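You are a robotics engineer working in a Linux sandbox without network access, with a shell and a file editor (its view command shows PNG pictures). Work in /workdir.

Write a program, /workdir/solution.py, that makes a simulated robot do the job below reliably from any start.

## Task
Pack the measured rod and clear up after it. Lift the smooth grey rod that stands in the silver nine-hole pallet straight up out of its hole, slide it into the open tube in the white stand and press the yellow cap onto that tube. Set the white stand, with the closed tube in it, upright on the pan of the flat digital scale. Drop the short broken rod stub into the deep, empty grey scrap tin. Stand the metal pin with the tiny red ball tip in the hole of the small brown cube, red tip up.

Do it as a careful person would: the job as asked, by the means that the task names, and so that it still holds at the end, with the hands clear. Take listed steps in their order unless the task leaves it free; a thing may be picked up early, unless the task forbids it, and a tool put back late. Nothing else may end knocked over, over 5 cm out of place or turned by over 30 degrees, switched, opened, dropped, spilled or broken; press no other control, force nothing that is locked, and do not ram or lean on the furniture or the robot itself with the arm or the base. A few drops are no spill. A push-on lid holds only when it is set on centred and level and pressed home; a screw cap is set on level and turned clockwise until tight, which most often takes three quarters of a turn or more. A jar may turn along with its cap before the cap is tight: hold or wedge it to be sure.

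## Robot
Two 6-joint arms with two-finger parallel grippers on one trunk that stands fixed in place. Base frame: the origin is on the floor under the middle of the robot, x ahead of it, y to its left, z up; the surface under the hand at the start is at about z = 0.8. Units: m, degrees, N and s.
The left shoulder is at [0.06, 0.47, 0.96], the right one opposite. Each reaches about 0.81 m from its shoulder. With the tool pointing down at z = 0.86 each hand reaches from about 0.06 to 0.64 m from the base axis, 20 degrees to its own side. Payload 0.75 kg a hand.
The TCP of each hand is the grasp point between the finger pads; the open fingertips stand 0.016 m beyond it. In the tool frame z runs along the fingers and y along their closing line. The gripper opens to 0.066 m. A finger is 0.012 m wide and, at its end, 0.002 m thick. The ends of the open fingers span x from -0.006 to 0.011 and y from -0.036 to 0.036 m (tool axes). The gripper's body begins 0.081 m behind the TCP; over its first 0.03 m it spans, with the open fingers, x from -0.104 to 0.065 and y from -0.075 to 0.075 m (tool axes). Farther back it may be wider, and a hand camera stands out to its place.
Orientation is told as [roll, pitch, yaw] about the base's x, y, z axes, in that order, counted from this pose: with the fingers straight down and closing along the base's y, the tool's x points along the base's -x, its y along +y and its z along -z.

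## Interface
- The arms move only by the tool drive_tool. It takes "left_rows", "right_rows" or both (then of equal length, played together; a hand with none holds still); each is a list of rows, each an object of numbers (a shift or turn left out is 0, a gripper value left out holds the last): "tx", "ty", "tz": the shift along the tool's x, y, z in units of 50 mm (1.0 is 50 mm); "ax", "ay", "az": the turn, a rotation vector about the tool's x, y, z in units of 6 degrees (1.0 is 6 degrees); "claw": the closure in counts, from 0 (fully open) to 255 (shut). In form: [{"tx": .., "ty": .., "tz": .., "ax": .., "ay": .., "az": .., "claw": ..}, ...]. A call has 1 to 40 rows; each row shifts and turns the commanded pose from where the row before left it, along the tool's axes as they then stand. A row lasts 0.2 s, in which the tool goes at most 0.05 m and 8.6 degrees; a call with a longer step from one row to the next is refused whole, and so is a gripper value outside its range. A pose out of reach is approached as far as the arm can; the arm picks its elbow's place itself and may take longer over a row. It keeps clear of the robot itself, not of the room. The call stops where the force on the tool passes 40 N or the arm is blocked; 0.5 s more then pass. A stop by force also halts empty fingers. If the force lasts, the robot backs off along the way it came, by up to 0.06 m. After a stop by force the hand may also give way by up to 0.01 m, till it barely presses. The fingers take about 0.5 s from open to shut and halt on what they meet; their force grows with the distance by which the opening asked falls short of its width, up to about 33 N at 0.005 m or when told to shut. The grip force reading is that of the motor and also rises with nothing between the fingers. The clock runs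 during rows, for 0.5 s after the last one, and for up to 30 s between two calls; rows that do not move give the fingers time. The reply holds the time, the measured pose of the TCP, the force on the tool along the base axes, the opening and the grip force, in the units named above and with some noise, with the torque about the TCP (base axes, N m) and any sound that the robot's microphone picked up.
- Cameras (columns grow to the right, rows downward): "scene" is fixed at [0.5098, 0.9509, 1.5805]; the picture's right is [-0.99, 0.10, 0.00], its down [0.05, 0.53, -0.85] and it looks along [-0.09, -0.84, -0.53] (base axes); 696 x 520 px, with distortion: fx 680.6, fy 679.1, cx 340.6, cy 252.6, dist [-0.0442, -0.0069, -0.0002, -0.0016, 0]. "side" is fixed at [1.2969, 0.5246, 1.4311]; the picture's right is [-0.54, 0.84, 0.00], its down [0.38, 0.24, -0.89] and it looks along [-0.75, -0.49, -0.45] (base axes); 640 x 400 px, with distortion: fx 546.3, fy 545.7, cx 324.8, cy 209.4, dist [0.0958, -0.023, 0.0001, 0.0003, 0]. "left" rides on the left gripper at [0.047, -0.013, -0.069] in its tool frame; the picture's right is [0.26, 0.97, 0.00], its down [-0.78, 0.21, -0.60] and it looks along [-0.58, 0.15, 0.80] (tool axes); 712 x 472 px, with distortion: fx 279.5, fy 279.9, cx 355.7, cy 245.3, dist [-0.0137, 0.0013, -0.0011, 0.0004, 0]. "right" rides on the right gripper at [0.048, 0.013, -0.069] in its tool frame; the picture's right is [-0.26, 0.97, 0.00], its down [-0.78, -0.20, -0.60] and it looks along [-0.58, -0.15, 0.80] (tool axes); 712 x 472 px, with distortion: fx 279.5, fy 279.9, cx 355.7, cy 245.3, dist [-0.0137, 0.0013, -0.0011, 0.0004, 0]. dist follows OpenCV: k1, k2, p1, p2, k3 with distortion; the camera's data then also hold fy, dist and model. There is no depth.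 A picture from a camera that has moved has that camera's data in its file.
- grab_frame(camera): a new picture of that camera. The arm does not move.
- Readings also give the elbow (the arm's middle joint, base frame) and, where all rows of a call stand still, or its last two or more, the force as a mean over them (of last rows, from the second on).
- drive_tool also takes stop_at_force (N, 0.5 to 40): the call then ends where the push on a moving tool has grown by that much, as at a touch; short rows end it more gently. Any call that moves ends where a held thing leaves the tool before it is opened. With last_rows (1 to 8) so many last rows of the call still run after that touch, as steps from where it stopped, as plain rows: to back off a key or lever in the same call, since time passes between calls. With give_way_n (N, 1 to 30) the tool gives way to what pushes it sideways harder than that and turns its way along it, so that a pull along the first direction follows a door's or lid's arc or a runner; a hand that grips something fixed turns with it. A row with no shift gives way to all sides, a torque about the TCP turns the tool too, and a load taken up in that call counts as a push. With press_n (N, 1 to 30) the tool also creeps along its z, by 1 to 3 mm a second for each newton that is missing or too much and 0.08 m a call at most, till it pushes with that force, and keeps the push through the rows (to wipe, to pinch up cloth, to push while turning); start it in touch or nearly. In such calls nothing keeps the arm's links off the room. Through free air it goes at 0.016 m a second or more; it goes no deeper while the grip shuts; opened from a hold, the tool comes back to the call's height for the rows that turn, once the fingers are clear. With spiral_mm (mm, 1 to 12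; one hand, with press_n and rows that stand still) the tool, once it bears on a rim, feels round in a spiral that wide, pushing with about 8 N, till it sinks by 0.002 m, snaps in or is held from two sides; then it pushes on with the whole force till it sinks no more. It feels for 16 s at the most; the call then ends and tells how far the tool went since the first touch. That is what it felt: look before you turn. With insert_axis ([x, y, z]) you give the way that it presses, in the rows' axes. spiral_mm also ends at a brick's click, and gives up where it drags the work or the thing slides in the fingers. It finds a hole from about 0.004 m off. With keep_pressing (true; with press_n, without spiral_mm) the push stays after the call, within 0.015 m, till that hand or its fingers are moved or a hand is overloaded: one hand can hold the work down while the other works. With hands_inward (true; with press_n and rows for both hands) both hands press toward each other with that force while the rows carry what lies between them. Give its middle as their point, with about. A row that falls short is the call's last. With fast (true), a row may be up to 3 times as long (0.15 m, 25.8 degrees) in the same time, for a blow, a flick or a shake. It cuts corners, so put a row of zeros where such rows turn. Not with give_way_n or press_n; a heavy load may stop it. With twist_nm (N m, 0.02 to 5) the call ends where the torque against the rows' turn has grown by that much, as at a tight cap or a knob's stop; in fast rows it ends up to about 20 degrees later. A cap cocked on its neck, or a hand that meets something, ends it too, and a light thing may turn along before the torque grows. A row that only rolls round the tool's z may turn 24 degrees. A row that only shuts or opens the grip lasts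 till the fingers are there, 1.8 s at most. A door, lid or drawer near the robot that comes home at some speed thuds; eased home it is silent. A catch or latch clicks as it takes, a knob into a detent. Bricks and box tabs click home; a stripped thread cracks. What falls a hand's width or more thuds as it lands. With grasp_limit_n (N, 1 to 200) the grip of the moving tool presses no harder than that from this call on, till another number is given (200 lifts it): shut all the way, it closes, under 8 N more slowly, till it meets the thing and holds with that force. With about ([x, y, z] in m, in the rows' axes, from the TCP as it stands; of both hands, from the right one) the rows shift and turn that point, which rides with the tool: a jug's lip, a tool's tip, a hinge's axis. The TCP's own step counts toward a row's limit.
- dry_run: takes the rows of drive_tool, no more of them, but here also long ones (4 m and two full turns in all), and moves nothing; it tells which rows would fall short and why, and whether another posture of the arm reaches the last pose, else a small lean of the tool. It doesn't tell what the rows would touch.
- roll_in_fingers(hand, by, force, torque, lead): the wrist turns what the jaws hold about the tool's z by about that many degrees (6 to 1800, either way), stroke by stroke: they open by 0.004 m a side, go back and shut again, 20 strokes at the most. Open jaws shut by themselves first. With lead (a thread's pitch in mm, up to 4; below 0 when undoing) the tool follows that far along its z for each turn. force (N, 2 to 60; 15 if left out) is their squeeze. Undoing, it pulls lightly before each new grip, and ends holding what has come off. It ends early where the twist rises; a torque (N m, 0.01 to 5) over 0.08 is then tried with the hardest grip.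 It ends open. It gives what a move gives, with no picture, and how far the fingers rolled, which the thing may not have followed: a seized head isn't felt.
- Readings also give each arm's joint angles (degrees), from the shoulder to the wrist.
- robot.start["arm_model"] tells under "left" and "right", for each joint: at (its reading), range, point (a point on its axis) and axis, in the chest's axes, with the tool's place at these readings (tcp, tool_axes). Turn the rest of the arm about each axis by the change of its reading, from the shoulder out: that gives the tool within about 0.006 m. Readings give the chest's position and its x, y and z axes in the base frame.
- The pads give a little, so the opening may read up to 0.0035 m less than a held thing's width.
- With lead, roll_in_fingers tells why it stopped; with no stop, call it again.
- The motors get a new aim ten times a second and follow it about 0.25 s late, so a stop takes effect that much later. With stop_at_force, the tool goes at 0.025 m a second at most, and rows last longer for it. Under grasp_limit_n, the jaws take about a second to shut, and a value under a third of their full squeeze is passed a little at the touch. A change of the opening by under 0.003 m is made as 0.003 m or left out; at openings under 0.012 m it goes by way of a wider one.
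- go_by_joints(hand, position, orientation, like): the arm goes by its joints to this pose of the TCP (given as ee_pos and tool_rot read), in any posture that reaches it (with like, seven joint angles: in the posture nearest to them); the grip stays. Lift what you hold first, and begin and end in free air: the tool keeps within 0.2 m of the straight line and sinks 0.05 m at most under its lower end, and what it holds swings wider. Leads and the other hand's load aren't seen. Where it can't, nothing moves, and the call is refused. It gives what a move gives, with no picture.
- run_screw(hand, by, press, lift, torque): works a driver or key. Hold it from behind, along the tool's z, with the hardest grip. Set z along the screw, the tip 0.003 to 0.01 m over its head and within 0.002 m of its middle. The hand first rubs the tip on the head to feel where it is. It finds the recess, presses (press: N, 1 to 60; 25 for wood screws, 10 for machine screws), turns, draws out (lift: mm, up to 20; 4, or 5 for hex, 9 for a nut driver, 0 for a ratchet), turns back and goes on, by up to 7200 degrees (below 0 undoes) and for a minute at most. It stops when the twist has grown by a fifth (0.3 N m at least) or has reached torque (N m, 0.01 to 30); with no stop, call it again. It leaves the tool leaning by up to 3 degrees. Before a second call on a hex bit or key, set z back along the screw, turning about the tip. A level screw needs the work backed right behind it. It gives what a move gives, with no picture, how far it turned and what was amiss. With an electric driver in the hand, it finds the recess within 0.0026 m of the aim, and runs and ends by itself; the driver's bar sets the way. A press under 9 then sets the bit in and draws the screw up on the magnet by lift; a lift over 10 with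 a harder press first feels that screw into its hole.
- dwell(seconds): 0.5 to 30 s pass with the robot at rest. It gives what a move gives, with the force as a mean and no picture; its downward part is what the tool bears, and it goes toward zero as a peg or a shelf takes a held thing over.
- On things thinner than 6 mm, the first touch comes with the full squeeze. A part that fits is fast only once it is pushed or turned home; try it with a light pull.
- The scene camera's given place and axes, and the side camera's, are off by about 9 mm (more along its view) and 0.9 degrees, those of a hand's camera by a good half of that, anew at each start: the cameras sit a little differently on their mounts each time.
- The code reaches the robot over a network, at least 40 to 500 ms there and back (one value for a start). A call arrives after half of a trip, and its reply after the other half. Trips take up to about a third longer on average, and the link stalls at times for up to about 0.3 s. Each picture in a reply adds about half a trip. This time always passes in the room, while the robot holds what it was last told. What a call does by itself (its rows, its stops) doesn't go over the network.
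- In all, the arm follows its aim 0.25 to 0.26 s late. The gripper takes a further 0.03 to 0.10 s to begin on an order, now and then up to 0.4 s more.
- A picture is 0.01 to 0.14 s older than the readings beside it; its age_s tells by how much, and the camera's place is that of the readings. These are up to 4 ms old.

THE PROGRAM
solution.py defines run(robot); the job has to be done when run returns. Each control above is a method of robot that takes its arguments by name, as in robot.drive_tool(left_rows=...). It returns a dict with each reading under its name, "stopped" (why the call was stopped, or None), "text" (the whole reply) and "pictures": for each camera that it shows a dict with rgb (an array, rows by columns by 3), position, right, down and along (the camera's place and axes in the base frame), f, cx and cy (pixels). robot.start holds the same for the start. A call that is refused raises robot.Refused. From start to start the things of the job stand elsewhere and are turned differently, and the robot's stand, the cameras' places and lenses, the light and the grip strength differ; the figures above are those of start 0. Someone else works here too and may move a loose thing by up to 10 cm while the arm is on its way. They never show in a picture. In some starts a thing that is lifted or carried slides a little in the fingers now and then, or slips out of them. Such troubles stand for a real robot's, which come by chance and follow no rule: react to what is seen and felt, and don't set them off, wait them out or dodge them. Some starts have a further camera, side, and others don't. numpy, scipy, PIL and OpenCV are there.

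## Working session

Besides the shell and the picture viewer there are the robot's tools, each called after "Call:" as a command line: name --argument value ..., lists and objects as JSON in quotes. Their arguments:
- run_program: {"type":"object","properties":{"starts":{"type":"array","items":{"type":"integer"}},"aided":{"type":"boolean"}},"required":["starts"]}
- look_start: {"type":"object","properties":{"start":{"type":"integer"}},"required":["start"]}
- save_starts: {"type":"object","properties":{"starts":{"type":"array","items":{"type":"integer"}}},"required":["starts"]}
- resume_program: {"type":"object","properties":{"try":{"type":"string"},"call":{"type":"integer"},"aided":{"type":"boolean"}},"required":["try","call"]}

Start 0 reads:
t: 0.0
left_ee_pos: [0.281, 0.0706, 1.0605]
left_tool_rot: [0.7, 0.4, -0.1]
left_force: [0.7, -0.8, 0.3]
left_ft_torque: [0.0, 0.0, -0.01]
left_finger_gap: 0.066
left_grip_force: 0.0
left_joint angles: [61.0, 20.8, 0.0, 61.4, 0.1, 98.6, 60.9]
left_elbow: [0.1391, 0.3278, 1.2189]
right_ee_pos: [0.3107, -0.17, 1.0622]
right_tool_rot: [-0.3, 0.4, 0.1]
right_force: [-0.6, -1.0, -0.2]
right_ft_torque: [0.01, -0.03, 0.01]
right_finger_gap: 0.066
right_grip_force: 0.1
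right_joint angles: [50.0, 6.5, 0.0, 81.5, 0.1, 92.6, 49.8]
right_elbow: [0.1201, -0.3989, 1.251]
chest position: [0.0001, -0.0002, 0.96]
chest axes: [[1.0, 0.0, 0.0], [0.0, 1.0, 0.0], [0.0, 0.0, 1.0]]
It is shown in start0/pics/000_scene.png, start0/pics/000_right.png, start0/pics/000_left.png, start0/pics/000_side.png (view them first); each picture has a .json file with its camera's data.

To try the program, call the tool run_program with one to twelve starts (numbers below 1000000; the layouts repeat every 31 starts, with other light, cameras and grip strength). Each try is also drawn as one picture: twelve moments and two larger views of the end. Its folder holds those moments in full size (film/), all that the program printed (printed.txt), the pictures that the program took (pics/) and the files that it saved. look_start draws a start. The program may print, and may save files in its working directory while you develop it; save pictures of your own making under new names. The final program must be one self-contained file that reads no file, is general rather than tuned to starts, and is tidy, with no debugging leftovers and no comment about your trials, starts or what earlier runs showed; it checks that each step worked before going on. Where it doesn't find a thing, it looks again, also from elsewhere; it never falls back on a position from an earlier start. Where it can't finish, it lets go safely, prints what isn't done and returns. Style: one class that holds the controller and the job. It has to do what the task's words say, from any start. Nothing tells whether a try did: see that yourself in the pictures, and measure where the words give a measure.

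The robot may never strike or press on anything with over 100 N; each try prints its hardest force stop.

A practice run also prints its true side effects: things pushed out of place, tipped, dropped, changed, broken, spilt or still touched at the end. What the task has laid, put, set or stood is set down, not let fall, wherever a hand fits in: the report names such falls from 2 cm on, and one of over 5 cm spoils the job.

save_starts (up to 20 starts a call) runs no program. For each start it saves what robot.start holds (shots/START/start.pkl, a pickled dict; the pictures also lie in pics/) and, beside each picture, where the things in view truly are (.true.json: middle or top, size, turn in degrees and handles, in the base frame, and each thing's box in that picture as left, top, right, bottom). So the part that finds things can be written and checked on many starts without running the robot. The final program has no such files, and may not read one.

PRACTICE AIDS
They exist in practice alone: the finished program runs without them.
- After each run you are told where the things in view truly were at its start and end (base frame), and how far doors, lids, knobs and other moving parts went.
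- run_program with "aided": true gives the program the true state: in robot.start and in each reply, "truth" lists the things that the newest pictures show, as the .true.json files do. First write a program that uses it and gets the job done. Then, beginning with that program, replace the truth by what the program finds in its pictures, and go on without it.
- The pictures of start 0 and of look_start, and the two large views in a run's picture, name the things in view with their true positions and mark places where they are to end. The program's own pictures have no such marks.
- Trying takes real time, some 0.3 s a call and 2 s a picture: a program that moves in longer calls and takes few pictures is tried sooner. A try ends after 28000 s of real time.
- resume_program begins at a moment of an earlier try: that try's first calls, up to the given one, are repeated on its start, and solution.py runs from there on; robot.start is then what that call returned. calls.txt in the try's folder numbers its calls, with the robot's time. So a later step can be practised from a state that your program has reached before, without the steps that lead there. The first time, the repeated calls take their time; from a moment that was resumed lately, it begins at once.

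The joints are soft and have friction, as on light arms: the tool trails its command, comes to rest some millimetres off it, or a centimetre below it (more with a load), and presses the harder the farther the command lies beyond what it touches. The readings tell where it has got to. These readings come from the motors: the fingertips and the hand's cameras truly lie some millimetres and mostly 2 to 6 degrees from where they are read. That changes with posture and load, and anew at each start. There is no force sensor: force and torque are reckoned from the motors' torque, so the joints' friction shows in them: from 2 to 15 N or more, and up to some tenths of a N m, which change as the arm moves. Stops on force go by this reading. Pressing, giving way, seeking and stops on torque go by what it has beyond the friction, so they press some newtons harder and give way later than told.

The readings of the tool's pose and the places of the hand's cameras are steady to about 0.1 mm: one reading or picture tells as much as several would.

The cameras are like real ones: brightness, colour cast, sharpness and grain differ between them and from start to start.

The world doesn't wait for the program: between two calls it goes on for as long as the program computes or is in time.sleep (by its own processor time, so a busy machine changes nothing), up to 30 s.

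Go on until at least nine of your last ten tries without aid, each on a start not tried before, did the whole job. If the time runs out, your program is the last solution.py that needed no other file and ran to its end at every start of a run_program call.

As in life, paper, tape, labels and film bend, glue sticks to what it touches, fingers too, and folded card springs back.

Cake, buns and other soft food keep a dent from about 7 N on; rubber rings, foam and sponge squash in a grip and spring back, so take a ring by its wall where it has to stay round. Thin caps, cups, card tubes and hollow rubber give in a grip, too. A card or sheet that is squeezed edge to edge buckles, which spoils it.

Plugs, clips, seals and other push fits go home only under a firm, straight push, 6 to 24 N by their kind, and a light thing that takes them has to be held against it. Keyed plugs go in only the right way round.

```bash
cd /workdir; ls -laR . | head -60; cat start0/pics/*.json; nproc; free -g; python3 -c "import cv2, scipy, numpy; print(cv2.__version__, scipy.__version__, numpy.__version__)"; python3 --version
```

```text
.:
total 16
drwxr-xr-x  4 agent agent 4096 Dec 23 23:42 .
drwxr-xr-x 22 root  root  4096 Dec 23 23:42 ..
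drwxr-xr-x  2 agent agent 4096 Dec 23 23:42 pics
drwxr-xr-x  3 agent agent 4096 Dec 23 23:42 start0

./pics:
total 8
drwxr-xr-x 2 agent agent 4096 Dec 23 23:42 .
drwxr-xr-x 4 agent agent 4096 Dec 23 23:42 ..

./start0:
total 12
drwxr-xr-x 3 agent agent 4096 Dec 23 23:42 .
drwxr-xr-x 4 agent agent 4096 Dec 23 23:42 ..
drwxr-xr-x 2 agent agent 4096 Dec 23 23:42 pics

./start0/pics:
total 1672
drwxr-xr-x 2 agent agent   4096 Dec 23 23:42 .
drwxr-xr-x 3 agent agent   4096 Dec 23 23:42 ..
-rw-r--r-- 1 agent agent    276 Jan  1  1970 000_left.json
-rw-r--r-- 1 agent agent 441714 Jan  1  1970 000_left.png
-rw-r--r-- 1 agent agent    278 Jan  1  1970 000_right.json
-rw-r--r-- 1 agent agent 400642 Jan  1  1970 000_right.png
-rw-r--r-- 1 agent agent    279 Jan  1  1970 000_scene.json
-rw-r--r-- 1 agent agent 480867 Jan  1  1970 000_scene.png
-rw-r--r-- 1 agent agent    273 Jan  1  1970 000_side.json
-rw-r--r-- 1 agent agent 356800 Jan  1  1970 000_side.png
{"position": [0.2331, 0.0577, 1.1294], "right": [-0.2546, 0.9669, 0.0122], "down": [0.7802, 0.198, 0.5933], "along": [0.5712, 0.1606, -0.8049], "f": 279.5, "cx": 355.7, "cy": 245.3, "fy": 279.9, "dist": [-0.0137, 0.0013, -0.0011, 0.0004, 0], "model": "radial", "age_s": 0.039}{"position": [0.2638, -0.1579, 1.132], "right": [0.2528, 0.9675, -0.008], "down": [0.7804, -0.1989, 0.5927], "along": [0.5718, -0.1561, -0.8053], "f": 279.5, "cx": 355.7, "cy": 245.3, "fy": 279.9, "dist": [-0.0137, 0.0013, -0.0011, 0.0004, 0], "model": "radial", "age_s": 0.035}{"position": [0.5098, 0.9509, 1.5805], "right": [-0.9948, 0.1022, 0.0], "down": [0.0542, 0.5275, -0.8478], "along": [-0.0867, -0.8434, -0.5303], "f": 680.6, "cx": 340.6, "cy": 252.6, "fy": 679.1, "dist": [-0.0442, -0.0069, -0.0002, -0.0016, 0], "model": "radial", "age_s": 0.056}{"position":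 [1.2969, 0.5246, 1.4311], "right": [-0.5444, 0.8388, 0.0], "down": [0.376, 0.244, -0.8939], "along": [-0.7499, -0.4866, -0.4483], "f": 546.3, "cx": 324.8, "cy": 209.4, "fy": 545.7, "dist": [0.0958, -0.023, 0.0001, 0.0003, 0], "model": "radial", "age_s": 0.067}2
               total        used        free      shared  buff/cache   available
Mem:               3           0           3           0           0           3
Swap:              0           0           0
4.12.0 1.16.1 2.3.5
Python 3.13.15
```

View /workdir/start0/pics/000_scene.png

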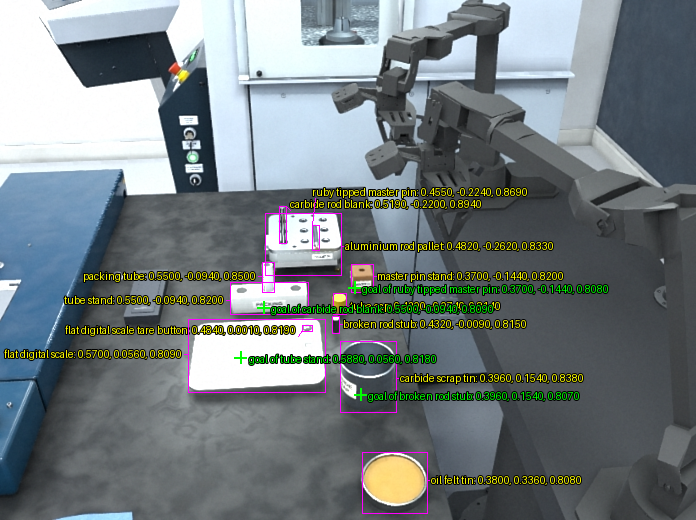

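View /workdir/start0/pics/000_right.png

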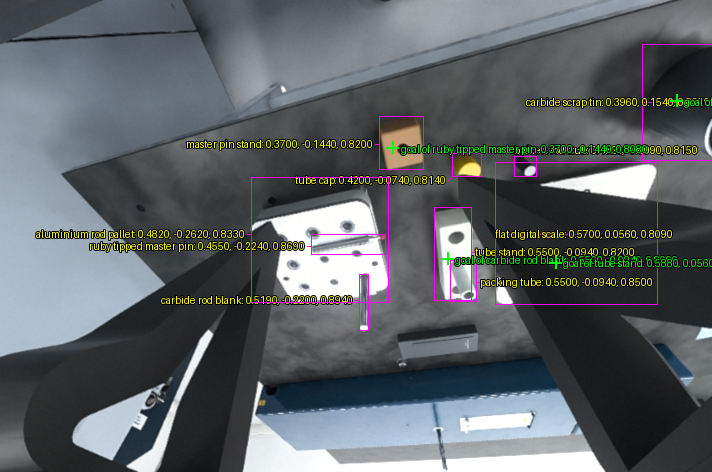

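View /workdir/start0/pics/000_left.png

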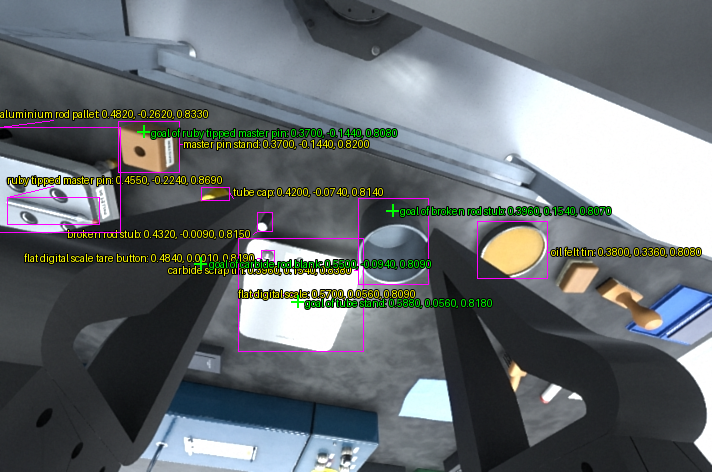

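View /workdir/start0/pics/000_side.png

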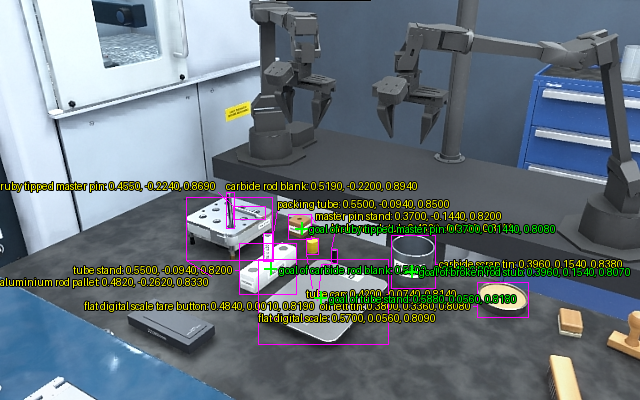

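Call:
save_starts --starts '[0,1,2,3,4,5,6,7,8,9,10,11,12,13,14,15,16,17,18,19]'

```text
shots/0: start.pkl, pics/000_scene.true.json, pics/000_right.true.json, pics/000_left.true.json, pics/000_side.true.json
shots/1: start.pkl, pics/000_scene.true.json, pics/000_right.true.json, pics/000_left.true.json, pics/000_side.true.json
shots/2: start.pkl, pics/000_scene.true.json, pics/000_right.true.json, pics/000_left.true.json, pics/000_side.true.json
shots/3: start.pkl, pics/000_scene.true.json, pics/000_right.true.json, pics/000_left.true.json, pics/000_side.true.json
shots/4: start.pkl, pics/000_scene.true.json, pics/000_right.true.json, pics/000_left.true.json, pics/000_side.true.json
shots/5: start.pkl, pics/000_scene.true.json, pics/000_right.true.json, pics/000_left.true.json, pics/000_side.true.json
shots/6: start.pkl, pics/000_scene.true.json, pics/000_right.true.json, pics/000_left.true.json, pics/000_side.true.json
shots/7: start.pkl, pics/000_scene.true.json, pics/000_right.true.json, pics/000_left.true.json, pics/000_side.true.json
shots/8: start.pkl, pics/000_scene.true.json, pics/000_right.true.json, pics/000_left.true.json, pics/000_side.true.json
shots/9: start.pkl, pics/000_scene.true.json, pics/000_right.true.json, pics/000_left.true.json, pics/000_side.true.json
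shots/10: start.pkl, pics/000_scene.true.json, pics/000_right.true.json, pics/000_left.true.json, pics/000_side.true.json
shots/11: start.pkl, pics/000_scene.true.json, pics/000_right.true.json, pics/000_left.true.json, pics/000_side.true.json
shots/12: start.pkl, pics/000_scene.true.json, pics/000_right.true.json, pics/000_left.true.json, pics/000_side.true.json
shots/13: start.pkl, pics/000_scene.true.json, pics/000_right.true.json, pics/000_left.true.json, pics/000_side.true.json
shots/14: start.pkl, pics/000_scene.true.json, pics/000_right.true.json, pics/000_left.true.json, pics/000_side.true.json
shots/15: start.pkl, pics/000_scene.true.json, pics/000_right.true.json, pics/000_left.true.json, pics/000_side.true.json
shots/16: start.pkl, pics/000_scene.true.json, pics/000_right.true.json, pics/000_left.true.json, pics/000_side.true.json
shots/17: start.pkl, pics/000_scene.true.json, pics/000_right.true.json, pics/000_left.true.json, pics/000_side.true.json
shots/18: start.pkl, pics/000_scene.true.json, pics/000_right.true.json, pics/000_left.true.json, pics/000_side.true.json
shots/19: start.pkl, pics/000_scene.true.json, pics/000_right.true.json, pics/000_left.true.json, pics/000_side.true.json
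```

Call:
save_starts --starts '[20,21,22,23,24,25,26,27,28,29,30,31,32,33,34,35,36,37,38,39]'

```text
shots/20: start.pkl, pics/000_scene.true.json, pics/000_right.true.json, pics/000_left.true.json, pics/000_side.true.json
shots/21: start.pkl, pics/000_scene.true.json, pics/000_right.true.json, pics/000_left.true.json, pics/000_side.true.json
shots/22: start.pkl, pics/000_scene.true.json, pics/000_right.true.json, pics/000_left.true.json, pics/000_side.true.json
shots/23: start.pkl, pics/000_scene.true.json, pics/000_right.true.json, pics/000_left.true.json, pics/000_side.true.json
shots/24: start.pkl, pics/000_scene.true.json, pics/000_right.true.json, pics/000_left.true.json, pics/000_side.true.json
shots/25: start.pkl, pics/000_scene.true.json, pics/000_right.true.json, pics/000_left.true.json, pics/000_side.true.json
shots/26: start.pkl, pics/000_scene.true.json, pics/000_right.true.json, pics/000_left.true.json, pics/000_side.true.json
shots/27: start.pkl, pics/000_scene.true.json, pics/000_right.true.json, pics/000_left.true.json, pics/000_side.true.json
shots/28: start.pkl, pics/000_scene.true.json, pics/000_right.true.json, pics/000_left.true.json, pics/000_side.true.json
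shots/29: start.pkl, pics/000_scene.true.json, pics/000_right.true.json, pics/000_left.true.json, pics/000_side.true.json
shots/30: start.pkl, pics/000_scene.true.json, pics/000_right.true.json, pics/000_left.true.json, pics/000_side.true.json
shots/31: start.pkl, pics/000_scene.true.json, pics/000_right.true.json, pics/000_left.true.json, pics/000_side.true.json
shots/32: start.pkl, pics/000_scene.true.json, pics/000_right.true.json, pics/000_left.true.json, pics/000_side.true.json
shots/33: start.pkl, pics/000_scene.true.json, pics/000_right.true.json, pics/000_left.true.json, pics/000_side.true.json
shots/34: start.pkl, pics/000_scene.true.json, pics/000_right.true.json, pics/000_left.true.json, pics/000_side.true.json
shots/35: start.pkl, pics/000_scene.true.json, pics/000_right.true.json, pics/000_left.true.json, pics/000_side.true.json
shots/36: start.pkl, pics/000_scene.true.json, pics/000_right.true.json, pics/000_left.true.json, pics/000_side.true.json
shots/37: start.pkl, pics/000_scene.true.json, pics/000_right.true.json, pics/000_left.true.json, pics/000_side.true.json
shots/38: start.pkl, pics/000_scene.true.json, pics/000_right.true.json, pics/000_left.true.json, pics/000_side.true.json
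shots/39: start.pkl, pics/000_scene.true.json, pics/000_right.true.json, pics/000_left.true.json, pics/000_side.true.json
```

```bash
cd /workdir; ls shots/0 shots/0/pics pics; cat shots/0/pics/000_scene.true.json; echo; python3 -c "
import pickle
s=pickle.load(open('shots/0/start.pkl','rb'))
for k,v in s.items():
    if k=='pictures':
        for c,p in v.items(): print(c,{a:(b if a!='rgb' else b.shape) for a,b in p.items()})
    else: print(k,repr(v))
"
```

```text
pics:

shots/0:
pics
start.pkl

shots/0/pics:
000_left.json
000_left.png
000_left.true.json
000_right.json
000_right.png
000_right.true.json
000_scene.json
000_scene.png
000_scene.true.json
000_side.json
000_side.png
000_side.true.json
{"time_s": 0.0, "things": [{"name": "carbide rod blank", "centre": [0.519, -0.22, 0.894], "size": [0.01, 0.01, 0.1], "yaw": -180.0, "tilt": 0, "foot_top_z": [0.844, 0.944], "box": [279, 206, 286, 243]}, {"name": "yellow cap packing tube", "top": [0.55, -0.094, 0.809], "size": [0.013, 0.013], "yaw": -180.0}, {"name": "packing tube", "centre": [0.55, -0.094, 0.85], "size": [0.019, 0.019, 0.088], "yaw": -180.0, "tilt": 0, "foot_top_z": [0.806, 0.894], "box": [262, 262, 274, 292]}, {"name": "tube stand", "centre": [0.55, -0.094, 0.82], "size": [0.14, 0.04, 0.04], "yaw": -180.0, "tilt": 0, "foot_top_z": [0.8, 0.84], "box": [230, 282, 308, 314]}, {"name": "flat digital scale pan", "top": [0.588, 0.056, 0.818], "size": [0.146, 0.14], "yaw": -90.0}, {"name": "broken rod stub", "centre": [0.432, -0.009, 0.815], "size": [0.012, 0.012, 0.03], "yaw": -173.0, "tilt": 0, "foot_top_z": [0.8, 0.83], "box": [332, 316, 339, 333]}, {"name": "carbide scrap tin", "centre": [0.396, 0.154, 0.838], "size": [0.086, 0.084, 0.075], "yaw": 104.0, "tilt": 0, "foot_top_z": [0.8, 0.875], "box": [340, 341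, 396, 412]}, {"name": "ruby tipped master pin", "centre": [0.455, -0.224, 0.869], "size": [0.01, 0.01, 0.088], "yaw": -180.0, "tilt": 90, "foot_top_z": [0.864, 0.874], "box": [312, 225, 319, 250]}, {"name": "master pin stand bore", "top": [0.37, -0.144, 0.808], "size": [0.011, 0.011], "yaw": -180.0}, {"name": "master pin stand", "centre": [0.37, -0.144, 0.82], "size": [0.04, 0.04, 0.04], "yaw": -180.0, "tilt": 0, "foot_top_z": [0.8, 0.84], "box": [351, 264, 373, 292]}, {"name": "tube cap", "centre": [0.42, -0.074, 0.814], "size": [0.026, 0.026, 0.028], "yaw": -180.0, "tilt": 0, "foot_top_z": [0.8, 0.828], "box": [333, 293, 346, 314]}, {"name": "aluminium rod pallet", "centre": [0.482, -0.262, 0.833], "size": [0.15, 0.14, 0.065], "yaw": -180.0, "tilt": 0, "foot_top_z": [0.8, 0.865], "box": [265, 213, 341, 275]}, {"name": "flat digital scale tare button", "centre": [0.484, 0.001, 0.819], "handles": [[0.484, 0.001, 0.821]], "moves": "slides", "axis": [0.0, 0.0, -1.0], "now": -0.0, "shut_open": [0.0, 0.002], "box": [302, 325, 312, 331]}, {"name": "oil felt tin", "centre": [0.38, 0.336, 0.808], "size": [0.09, 0.09, 0.016], "yaw": -180.0, "tilt": 0, "foot_top_z": [0.8, 0.816], "box": [362, 452, 427, 513]}, {"name": "flat digital scale", "centre": [0.57, 0.056, 0.809], "size": [0.17, 0.22, 0.018], "yaw": -90.0, "tilt": 0, "foot_top_z": [0.8, 0.818], "box": [188, 319, 325, 392]}]}
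stopped None
text 't: 0.0\nleft_ee_pos: [0.281, 0.0706, 1.0605]\nleft_tool_rot: [0.7, 0.4, -0.1]\nleft_force: [0.7, -0.8, 0.3]\nleft_ft_torque: [0.0, 0.0, -0.01]\nleft_finger_gap: 0.066\nleft_grip_force: 0.0\nleft_joint angles: [61.0, 20.8, 0.0, 61.4, 0.1, 98.6, 60.9]\nleft_elbow: [0.1391, 0.3278, 1.2189]\nright_ee_pos: [0.3107, -0.17, 1.0622]\nright_tool_rot: [-0.3, 0.4, 0.1]\nright_force: [-0.6, -1.0, -0.2]\nright_ft_torque: [0.01, -0.03, 0.01]\nright_finger_gap: 0.066\nright_grip_force: 0.1\nright_joint angles: [50.0, 6.5, 0.0, 81.5, 0.1, 92.6, 49.8]\nright_elbow: [0.1201, -0.3989, 1.251]\nchest position: [0.0001, -0.0002, 0.96]\nchest axes: [[1.0, 0.0, 0.0], [0.0, 1.0, 0.0], [0.0, 0.0, 1.0]]'
t 0.0
left_ee_pos [0.281, 0.0706, 1.0605]
left_tool_rot [0.7, 0.4, -0.1]
left_force [0.7, -0.8, 0.3]
left_ft_torque [0.0, 0.0, -0.01]
left_finger_gap 0.066
left_grip_force 0.0
left_joint angles [61.0, 20.8, 0.0, 61.4, 0.1, 98.6, 60.9]
left_elbow [0.1391, 0.3278, 1.2189]
right_ee_pos [0.3107, -0.17, 1.0622]
right_tool_rot [-0.3, 0.4, 0.1]
right_force [-0.6, -1.0, -0.2]
right_ft_torque [0.01, -0.03, 0.01]
right_finger_gap 0.066
right_grip_force 0.1
right_joint angles [50.0, 6.5, 0.0, 81.5, 0.1, 92.6, 49.8]
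right_elbow [0.1201, -0.3989, 1.251]
chest position [0.0001, -0.0002, 0.96]
chest axes [[1.0, 0.0, 0.0], [0.0, 1.0, 0.0], [0.0, 0.0, 1.0]]
scene {'position': array([0.5098, 0.9509, 1.5805]), 'right': array([-0.9948,  0.1022,  0.    ]), 'down': array([ 0.0542,  0.5275, -0.8478]), 'along': array([-0.0867, -0.8434, -0.5303]), 'f': 680.6, 'cx': 340.6, 'cy': 252.6, 'fy': 679.1, 'dist': array([-0.0442, -0.0069, -0.0002, -0.0016,  0.    ]), 'model': 'radial', 'age_s': 0.056, 'rgb': (520, 696, 3)}
right {'position': array([ 0.2638, -0.1579,  1.132 ]), 'right': array([ 0.2528,  0.9675, -0.008 ]), 'down': array([ 0.7804, -0.1989,  0.5927]), 'along': array([ 0.5718, -0.1561, -0.8053]), 'f': 279.5, 'cx': 355.7, 'cy': 245.3, 'fy': 279.9, 'dist': array([-0.0137,  0.0013, -0.0011,  0.0004,  0.    ]), 'model': 'radial', 'age_s': 0.035, 'rgb': (472, 712, 3)}
left {'position': array([0.2331, 0.0577, 1.1294]), 'right': array([-0.2546,  0.9669,  0.0122]), 'down': array([0.7802, 0.198 , 0.5933]), 'along': array([ 0.5712,  0.1606, -0.8049]), 'f': 279.5, 'cx': 355.7, 'cy': 245.3, 'fy': 279.9, 'dist': array([-0.0137,  0.0013, -0.0011,  0.0004,  0.    ]), 'model': 'radial', 'age_s': 0.039, 'rgb': (472, 712, 3)}
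side {'position': array([1.2969, 0.5246, 1.4311]), 'right': array([-0.5444,  0.8388,  0.    ]), 'down': array([ 0.376 ,  0.244 , -0.8939]), 'along': array([-0.7499, -0.4866, -0.4483]), 'f': 546.3, 'cx': 324.8, 'cy': 209.4, 'fy': 545.7, 'dist': array([ 0.0958, -0.023 ,  0.0001,  0.0003,  0.    ]), 'model': 'radial', 'age_s': 0.067, 'rgb': (400, 640, 3)}
arm_model {'left': {'at': [61.01, 20.77, 0.0, 61.43, 0.09, 98.61, 60.86], 'range': [[-175.0, 175.0], [-104.0, 70.0], [0.0, 0.0], [2.0, 178.0], [-175.0, 175.0], [-105.0, 126.0], [-175.0, 175.0]], 'point': [[0.06, 0.47, -0.048], [0.06, 0.47, 0.0], [0.06, 0.47, 0.0], [0.1385, 0.3282, 0.2594], [0.2346, 0.1549, 0.2865], [0.2826, 0.0682, 0.3001], [0.2817, 0.0695, 0.1954]], 'axis': [[0.0, 0.0, -1.0], [0.8747, 0.4846, 0.0], [0.0, 0.0, 0.0], [0.8747, 0.4846, 0.0], [-0.4801, 0.8666, -0.1357], [0.8748, 0.4844, -0.0015], [0.0081, -0.0116, 0.9999]], 'slides': [False, False, False, False, False, False, False], 'tcp': [0.281, 0.0706, 0.1004], 'tool_axes': [[-1.0, 0.0021, 0.0074], [0.0021, 0.9999, 0.0116], [-0.0074, 0.0116, -0.9999]]}, 'right': {'at': [50.04, 6.45, 0.0, 81.52, 0.13, 92.56, 49.85], 'range': [[-175.0, 175.0], [-104.0, 70.0], [0.0, 0.0], [2.0, 178.0], [-175.0, 175.0], [-105.0, 126.0], [-175.0, 175.0]], 'point': [[0.06, -0.47, -0.0481], [0.06, -0.47, 0.0], [0.06, -0.47, 0.0], [0.1197, -0.3988, 0.2914], [0.2481, -0.2456, 0.2985], [0.3122, -0.169, 0.302], [0.3114, -0.1696, 0.1973]], 'axis': [[0.0, 0.0, 1.0], [-0.7664, 0.6423, 0.0], [0.0, 0.0, 0.0], [-0.7664, 0.6423, 0.0], [0.6419, 0.766, 0.0353], [-0.7665, 0.6423, 0.0022], [-0.0077, -0.0057, -1.0]], 'slides': [False, False, False, False, False, False, False], 'tcp': [0.3108, -0.1701, 0.1023], 'tool_axes': [[-1.0, -0.0026, 0.0069], [-0.0026, 1.0, -0.0057], [-0.0069, -0.0057, -1.0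]]}}
```

```bash
cd /workdir; mkdir -p dev; cat > dev/layouts.py <<'E'
import json,glob,pickle
names=['carbide rod blank','aluminium rod pallet','ruby tipped master pin','master pin stand','tube stand','packing tube','tube cap','broken rod stub','flat digital scale','flat digital scale pan','carbide scrap tin','oil felt tin']
def truth(s):
    T={}
    for f in glob.glob(f'shots/{s}/pics/*.true.json'):
        for t in json.load(open(f))['things']: T[t['name']]=t
    return T
if __name__=='__main__':
  allnames=set()
  for n in names:
    print(n)
    for s in range(40):
        T=truth(s); allnames|=set(T)
        t=T.get(n)
        if t: print('  ',s,t.get('centre',t.get('top')),t['size'],t['yaw'],t.get('tilt'))
        else: print('  ',s,'none')
  print(allnames)
E
python3 dev/layouts.py | awk 'NR<=1000' | cut -c1-200 | python3 -c "
import sys
L=sys.stdin.read().split('\n')
for l in L:
    p=l.split()
    if l.startswith('  ') and int(p[0])>13 and int(p[0]) not in (31,32): continue
    print(l)
"
```

```text
carbide rod blank
   0 [0.519, -0.22, 0.894] [0.01, 0.01, 0.1] -180.0 0
   1 [0.519, -0.372, 0.894] [0.01, 0.01, 0.1] -180.0 0
   2 [0.5, -0.326, 0.894] [0.01, 0.01, 0.1] -180.0 0
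   3 [0.469, -0.206, 0.894] [0.01, 0.01, 0.1] -180.0 0
   4 [0.5, -0.326, 0.894] [0.01, 0.01, 0.1] 180.0 0
   5 [0.519, -0.314, 0.894] [0.01, 0.01, 0.1] 180.0 0
   6 [0.519, -0.399, 0.894] [0.01, 0.01, 0.1] 180.0 0
   7 [0.569, -0.217, 0.894] [0.01, 0.01, 0.1] -180.0 0
   8 [0.519, -0.315, 0.894] [0.01, 0.01, 0.1] 180.0 0
   9 [0.519, -0.208, 0.894] [0.01, 0.01, 0.1] 180.0 0
   10 [0.519, -0.309, 0.894] [0.01, 0.01, 0.1] -180.0 0
   11 [0.519, -0.227, 0.894] [0.01, 0.01, 0.1] 180.0 0
   12 [0.512, -0.326, 0.894] [0.01, 0.01, 0.1] -180.0 0
   13 [0.519, -0.385, 0.894] [0.01, 0.01, 0.1] -180.0 0
   31 [0.519, -0.22, 0.894] [0.01, 0.01, 0.1] 180.0 0
   32 [0.519, -0.372, 0.894] [0.01, 0.01, 0.1] -180.0 0
aluminium rod pallet
   0 [0.482, -0.262, 0.833] [0.15, 0.14, 0.065] -180.0 0
   1 [0.482, -0.414, 0.833] [0.15, 0.14, 0.065] -180.0 0
   2 [0.463, -0.368, 0.833] [0.15, 0.14, 0.065] -180.0 0
   3 [0.432, -0.248, 0.833] [0.15, 0.14, 0.065] -180.0 0
   4 [0.463, -0.368, 0.833] [0.15, 0.14, 0.065] 180.0 0
   5 [0.482, -0.356, 0.833] [0.15, 0.14, 0.065] 180.0 0
   6 [0.482, -0.441, 0.833] [0.15, 0.14, 0.065] 180.0 0
   7 [0.532, -0.259, 0.833] [0.15, 0.14, 0.065] -180.0 0
   8 [0.482, -0.357, 0.833] [0.15, 0.14, 0.065] 180.0 0
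   9 [0.482, -0.25, 0.833] [0.15, 0.14, 0.065] 180.0 0
   10 [0.482, -0.351, 0.833] [0.15, 0.14, 0.065] -180.0 0
   11 [0.482, -0.269, 0.833] [0.15, 0.14, 0.065] 180.0 0
   12 [0.475, -0.368, 0.833] [0.15, 0.14, 0.065] -180.0 0
   13 none
   31 [0.482, -0.262, 0.833] [0.15, 0.14, 0.065] 180.0 0
   32 [0.482, -0.414, 0.833] [0.15, 0.14, 0.065] -180.0 0
ruby tipped master pin
   0 [0.455, -0.224, 0.869] [0.01, 0.01, 0.088] -180.0 90
   1 [0.455, -0.376, 0.869] [0.01, 0.01, 0.088] -180.0 90
   2 [0.436, -0.33, 0.869] [0.01, 0.01, 0.088] -180.0 90
   3 [0.405, -0.21, 0.869] [0.01, 0.01, 0.088] -180.0 90
   4 [0.436, -0.331, 0.869] [0.01, 0.01, 0.088] 180.0 90
   5 [0.455, -0.319, 0.869] [0.01, 0.01, 0.088] 180.0 90
   6 [0.455, -0.404, 0.869] [0.01, 0.01, 0.088] 180.0 90
   7 [0.505, -0.221, 0.869] [0.01, 0.01, 0.088] -180.0 90
   8 [0.455, -0.32, 0.869] [0.01, 0.01, 0.088] 180.0 90
   9 [0.455, -0.213, 0.869] [0.01, 0.01, 0.088] 180.0 90
   10 [0.455, -0.313, 0.869] [0.01, 0.01, 0.088] -180.0 90
   11 [0.455, -0.232, 0.869] [0.01, 0.01, 0.088] 180.0 90
   12 [0.448, -0.33, 0.869] [0.01, 0.01, 0.088] -180.0 90
   13 [0.455, -0.389, 0.869] [0.01, 0.01, 0.088] -180.0 90
   31 [0.455, -0.225, 0.869] [0.01, 0.01, 0.088] 180.0 90
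   32 [0.455, -0.376, 0.869] [0.01, 0.01, 0.088] -180.0 90
master pin stand
   0 [0.37, -0.144, 0.82] [0.04, 0.04, 0.04] -180.0 0
   1 [0.37, -0.296, 0.82] [0.04, 0.04, 0.04] -180.0 0
   2 [0.351, -0.25, 0.82] [0.04, 0.04, 0.04] -180.0 0
   3 [0.32, -0.13, 0.82] [0.04, 0.04, 0.04] -180.0 0
   4 [0.35, -0.25, 0.82] [0.04, 0.04, 0.04] 180.0 0
   5 [0.37, -0.238, 0.82] [0.04, 0.04, 0.04] 180.0 0
   6 [0.37, -0.322, 0.82] [0.04, 0.04, 0.04] 180.0 0
   7 [0.42, -0.141, 0.82] [0.04, 0.04, 0.04] -180.0 0
   8 [0.37, -0.238, 0.82] [0.04, 0.04, 0.04] 180.0 0
   9 [0.37, -0.131, 0.82] [0.04, 0.04, 0.04] 180.0 0
   10 [0.37, -0.233, 0.82] [0.04, 0.04, 0.04] -180.0 0
   11 [0.37, -0.151, 0.82] [0.04, 0.04, 0.04] 180.0 0
   12 [0.362, -0.25, 0.82] [0.04, 0.04, 0.04] -180.0 0
   13 none
   31 [0.37, -0.144, 0.82] [0.04, 0.04, 0.04] 180.0 0
   32 [0.37, -0.296, 0.82] [0.04, 0.04, 0.04] -180.0 0
tube stand
   0 [0.55, -0.094, 0.82] [0.14, 0.04, 0.04] -180.0 0
   1 [0.55, -0.246, 0.82] [0.14, 0.04, 0.04] -180.0 0
   2 [0.531, -0.2, 0.82] [0.14, 0.04, 0.04] -180.0 0
   3 [0.5, -0.08, 0.82] [0.14, 0.04, 0.04] -180.0 0
   4 [0.53, -0.2, 0.82] [0.14, 0.04, 0.04] 180.0 0
   5 [0.55, -0.188, 0.82] [0.14, 0.04, 0.04] 180.0 0
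   6 [0.55, -0.272, 0.82] [0.14, 0.04, 0.04] 180.0 0
   7 [0.6, -0.091, 0.82] [0.14, 0.04, 0.04] -180.0 0
   8 [0.55, -0.188, 0.82] [0.14, 0.04, 0.04] 180.0 0
   9 [0.55, -0.081, 0.82] [0.14, 0.04, 0.04] 180.0 0
   10 [0.55, -0.183, 0.82] [0.14, 0.04, 0.04] -180.0 0
   11 [0.55, -0.101, 0.82] [0.14, 0.04, 0.04] 180.0 0
   12 [0.542, -0.2, 0.82] [0.14, 0.04, 0.04] -180.0 0
   13 [0.55, -0.258, 0.82] [0.14, 0.04, 0.04] -180.0 0
   31 [0.55, -0.094, 0.82] [0.14, 0.04, 0.04] 180.0 0
   32 [0.55, -0.246, 0.82] [0.14, 0.04, 0.04] -180.0 0
packing tube
   0 [0.55, -0.094, 0.85] [0.019, 0.019, 0.088] -180.0 0
   1 [0.55, -0.246, 0.85] [0.019, 0.019, 0.088] -180.0 0
   2 [0.531, -0.2, 0.85] [0.019, 0.019, 0.088] -180.0 0
   3 [0.5, -0.08, 0.85] [0.019, 0.019, 0.088] -180.0 0
   4 [0.53, -0.2, 0.85] [0.019, 0.019, 0.088] 180.0 0
   5 [0.55, -0.188, 0.85] [0.019, 0.019, 0.088] 180.0 0
   6 [0.55, -0.272, 0.85] [0.019, 0.019, 0.088] 180.0 0
   7 [0.6, -0.091, 0.85] [0.019, 0.019, 0.088] -180.0 0
   8 [0.55, -0.188, 0.85] [0.019, 0.019, 0.088] 180.0 0
   9 [0.55, -0.081, 0.85] [0.019, 0.019, 0.088] 180.0 0
   10 [0.55, -0.183, 0.85] [0.019, 0.019, 0.088] -180.0 0
   11 [0.55, -0.101, 0.85] [0.019, 0.019, 0.088] 180.0 0
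   12 [0.542, -0.2, 0.85] [0.019, 0.019, 0.088] -180.0 0
   13 [0.55, -0.258, 0.85] [0.019, 0.019, 0.088] -180.0 0
   31 [0.55, -0.094, 0.85] [0.019, 0.019, 0.088] 180.0 0
   32 [0.55, -0.246, 0.85] [0.019, 0.019, 0.088] -180.0 0
tube cap
   0 [0.42, -0.074, 0.814] [0.026, 0.026, 0.028] -180.0 0
   1 [0.42, -0.226, 0.814] [0.026, 0.026, 0.028] -180.0 0
   2 [0.401, -0.18, 0.814] [0.026, 0.026, 0.028] -180.0 0
   3 [0.37, -0.06, 0.814] [0.026, 0.026, 0.028] -180.0 0
   4 [0.4, -0.18, 0.814] [0.026, 0.026, 0.028] 180.0 0
   5 [0.42, -0.168, 0.814] [0.026, 0.026, 0.028] 180.0 0
   6 [0.42, -0.252, 0.814] [0.026, 0.026, 0.028] 180.0 0
   7 [0.47, -0.071, 0.814] [0.026, 0.026, 0.028] -180.0 0
   8 [0.42, -0.168, 0.814] [0.026, 0.026, 0.028] 180.0 0
   9 [0.42, -0.061, 0.814] [0.026, 0.026, 0.028] 180.0 0
   10 [0.42, -0.163, 0.814] [0.026, 0.026, 0.028] -180.0 0
   11 [0.42, -0.081, 0.814] [0.026, 0.026, 0.028] 180.0 0
   12 [0.412, -0.18, 0.814] [0.026, 0.026, 0.028] -180.0 0
   13 none
   31 [0.42, -0.074, 0.814] [0.026, 0.026, 0.028] 180.0 0
   32 [0.42, -0.226, 0.814] [0.026, 0.026, 0.028] -180.0 0
broken rod stub
   0 [0.432, -0.009, 0.815] [0.012, 0.012, 0.03] -173.0 0
   1 [0.399, -0.08, 0.815] [0.012, 0.012, 0.03] -129.0 0
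   2 [0.353, -0.013, 0.815] [0.012, 0.012, 0.03] 133.0 0
   3 [0.373, 0.102, 0.815] [0.012, 0.012, 0.03] 16.0 0
   4 [0.372, -0.11, 0.815] [0.012, 0.012, 0.03] 64.0 0
   5 [0.389, -0.08, 0.815] [0.012, 0.012, 0.03] 35.0 0
   6 [0.434, -0.085, 0.815] [0.012, 0.012, 0.03] -17.0 0
   7 [0.509, -0.059, 0.815] [0.012, 0.012, 0.03] -53.0 0
   8 [0.418, -0.015, 0.815] [0.012, 0.012, 0.03] -21.0 0
   9 [0.383, 0.14, 0.815] [0.012, 0.012, 0.03] -34.0 0
   10 [0.405, -0.046, 0.815] [0.012, 0.012, 0.03] -161.0 0
   11 [0.46, -0.063, 0.815] [0.012, 0.012, 0.03] 162.0 0
   12 [0.351, -0.003, 0.815] [0.012, 0.012, 0.03] -59.0 0
   13 [0.391, -0.099, 0.815] [0.012, 0.012, 0.03] 83.0 0
   31 [0.432, -0.009, 0.815] [0.012, 0.012, 0.03] -173.0 0
   32 [0.399, -0.08, 0.815] [0.012, 0.012, 0.03] -129.0 0
flat digital scale
   0 [0.57, 0.056, 0.809] [0.17, 0.22, 0.018] -90.0 0
   1 [0.57, -0.096, 0.809] [0.17, 0.22, 0.018] -90.0 0
   2 [0.551, -0.05, 0.809] [0.17, 0.22, 0.018] -90.0 0
   3 [0.52, 0.07, 0.809] [0.17, 0.22, 0.018] -90.0 0
   4 [0.55, -0.05, 0.809] [0.17, 0.22, 0.018] -90.0 0
   5 [0.57, -0.038, 0.809] [0.17, 0.22, 0.018] -90.0 0
   6 none
   7 [0.62, 0.059, 0.809] [0.17, 0.22, 0.018] -90.0 0
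   8 [0.57, -0.038, 0.809] [0.17, 0.22, 0.018] -90.0 0
   9 [0.57, 0.069, 0.809] [0.17, 0.22, 0.018] -90.0 0
   10 [0.57, -0.033, 0.809] [0.17, 0.22, 0.018] -90.0 0
   11 [0.57, 0.049, 0.809] [0.17, 0.22, 0.018] -90.0 0
   12 [0.562, -0.05, 0.809] [0.17, 0.22, 0.018] -90.0 0
   13 none
   31 [0.57, 0.056, 0.809] [0.17, 0.22, 0.018] -90.0 0
   32 none
flat digital scale pan
   0 [0.588, 0.056, 0.818] [0.146, 0.14] -90.0 None
   1 [0.588, -0.096, 0.818] [0.146, 0.14] -90.0 None
   2 [0.569, -0.05, 0.818] [0.146, 0.14] -90.0 None
   3 [0.538, 0.07, 0.818] [0.146, 0.14] -90.0 None
   4 [0.568, -0.05, 0.818] [0.146, 0.14] -90.0 None
   5 [0.588, -0.038, 0.818] [0.146, 0.14] -90.0 None
   6 [0.588, -0.122, 0.818] [0.146, 0.14] -90.0 None
   7 [0.638, 0.059, 0.818] [0.146, 0.14] -90.0 None
   8 [0.588, -0.038, 0.818] [0.146, 0.14] -90.0 None
   9 [0.588, 0.069, 0.818] [0.146, 0.14] -90.0 None
   10 [0.588, -0.033, 0.818] [0.146, 0.14] -90.0 None
   11 [0.588, 0.049, 0.818] [0.146, 0.14] -90.0 None
   12 [0.58, -0.05, 0.818] [0.146, 0.14] -90.0 None
   13 [0.588, -0.108, 0.818] [0.146, 0.14] -90.0 None
   31 [0.588, 0.056, 0.818] [0.146, 0.14] -90.0 None
   32 [0.588, -0.096, 0.818] [0.146, 0.14] -90.0 None
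carbide scrap tin
   0 [0.396, 0.154, 0.838] [0.086, 0.084, 0.075] 104.0 0
   1 [0.386, 0.009, 0.838] [0.086, 0.084, 0.075] -11.0 0
   2 [0.49, 0.124, 0.838] [0.086, 0.084, 0.075] 64.0 0
   3 [0.426, 0.214, 0.838] [0.086, 0.084, 0.075] 1.0 0
   4 [0.451, 0.112, 0.838] [0.086, 0.084, 0.075] 102.0 0
   5 [0.371, 0.029, 0.838] [0.086, 0.084, 0.075] 171.0 0
   6 [0.467, 0.027, 0.838] [0.086, 0.084, 0.075] 167.0 0
   7 [0.427, 0.215, 0.838] [0.086, 0.084, 0.075] -166.0 0
   8 [0.5, 0.135, 0.838] [0.086, 0.084, 0.075] 163.0 0
   9 [0.379, 0.22, 0.838] [0.086, 0.084, 0.075] 27.0 0
   10 [0.392, 0.099, 0.838] [0.086, 0.084, 0.075] 71.0 0
   11 [0.461, 0.222, 0.838] [0.086, 0.084, 0.075] -2.0 0
   12 [0.435, 0.101, 0.838] [0.086, 0.084, 0.075] 171.0 0
   13 [0.383, -0.024, 0.838] [0.086, 0.084, 0.075] -169.0 0
   31 [0.396, 0.154, 0.838] [0.086, 0.084, 0.075] 104.0 0
   32 [0.386, 0.009, 0.838] [0.086, 0.084, 0.075] -11.0 0
oil felt tin
   0 [0.38, 0.336, 0.808] [0.09, 0.09, 0.016] -180.0 0
   1 [0.38, 0.184, 0.808] [0.09, 0.09, 0.016] -180.0 0
   2 [0.361, 0.23, 0.808] [0.09, 0.09, 0.016] -180.0 0
   3 [0.33, 0.35, 0.808] [0.09, 0.09, 0.016] -180.0 0
   4 [0.36, 0.23, 0.808] [0.09, 0.09, 0.016] 180.0 0
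   5 [0.38, 0.242, 0.808] [0.09, 0.09, 0.016] 180.0 0
   6 none
   7 [0.43, 0.339, 0.808] [0.09, 0.09, 0.016] -180.0 0
   8 [0.38, 0.242, 0.808] [0.09, 0.09, 0.016] 180.0 0
   9 [0.38, 0.349, 0.808] [0.09, 0.09, 0.016] 180.0 0
   10 [0.38, 0.247, 0.808] [0.09, 0.09, 0.016] -180.0 0
   11 [0.38, 0.329, 0.808] [0.09, 0.09, 0.016] 180.0 0
   12 [0.372, 0.23, 0.808] [0.09, 0.09, 0.016] -180.0 0
   13 none
   31 [0.38, 0.336, 0.808] [0.09, 0.09, 0.016] 180.0 0
   32 none
{'packing tube', 'broken rod stub', 'ink pad', 'tube cap', 'master pin stand', 'bench brush', 'master pin stand bore', 'machine hatch door', 'marker pen', 'flat digital scale pan', 'oil felt tin', 'ca
```

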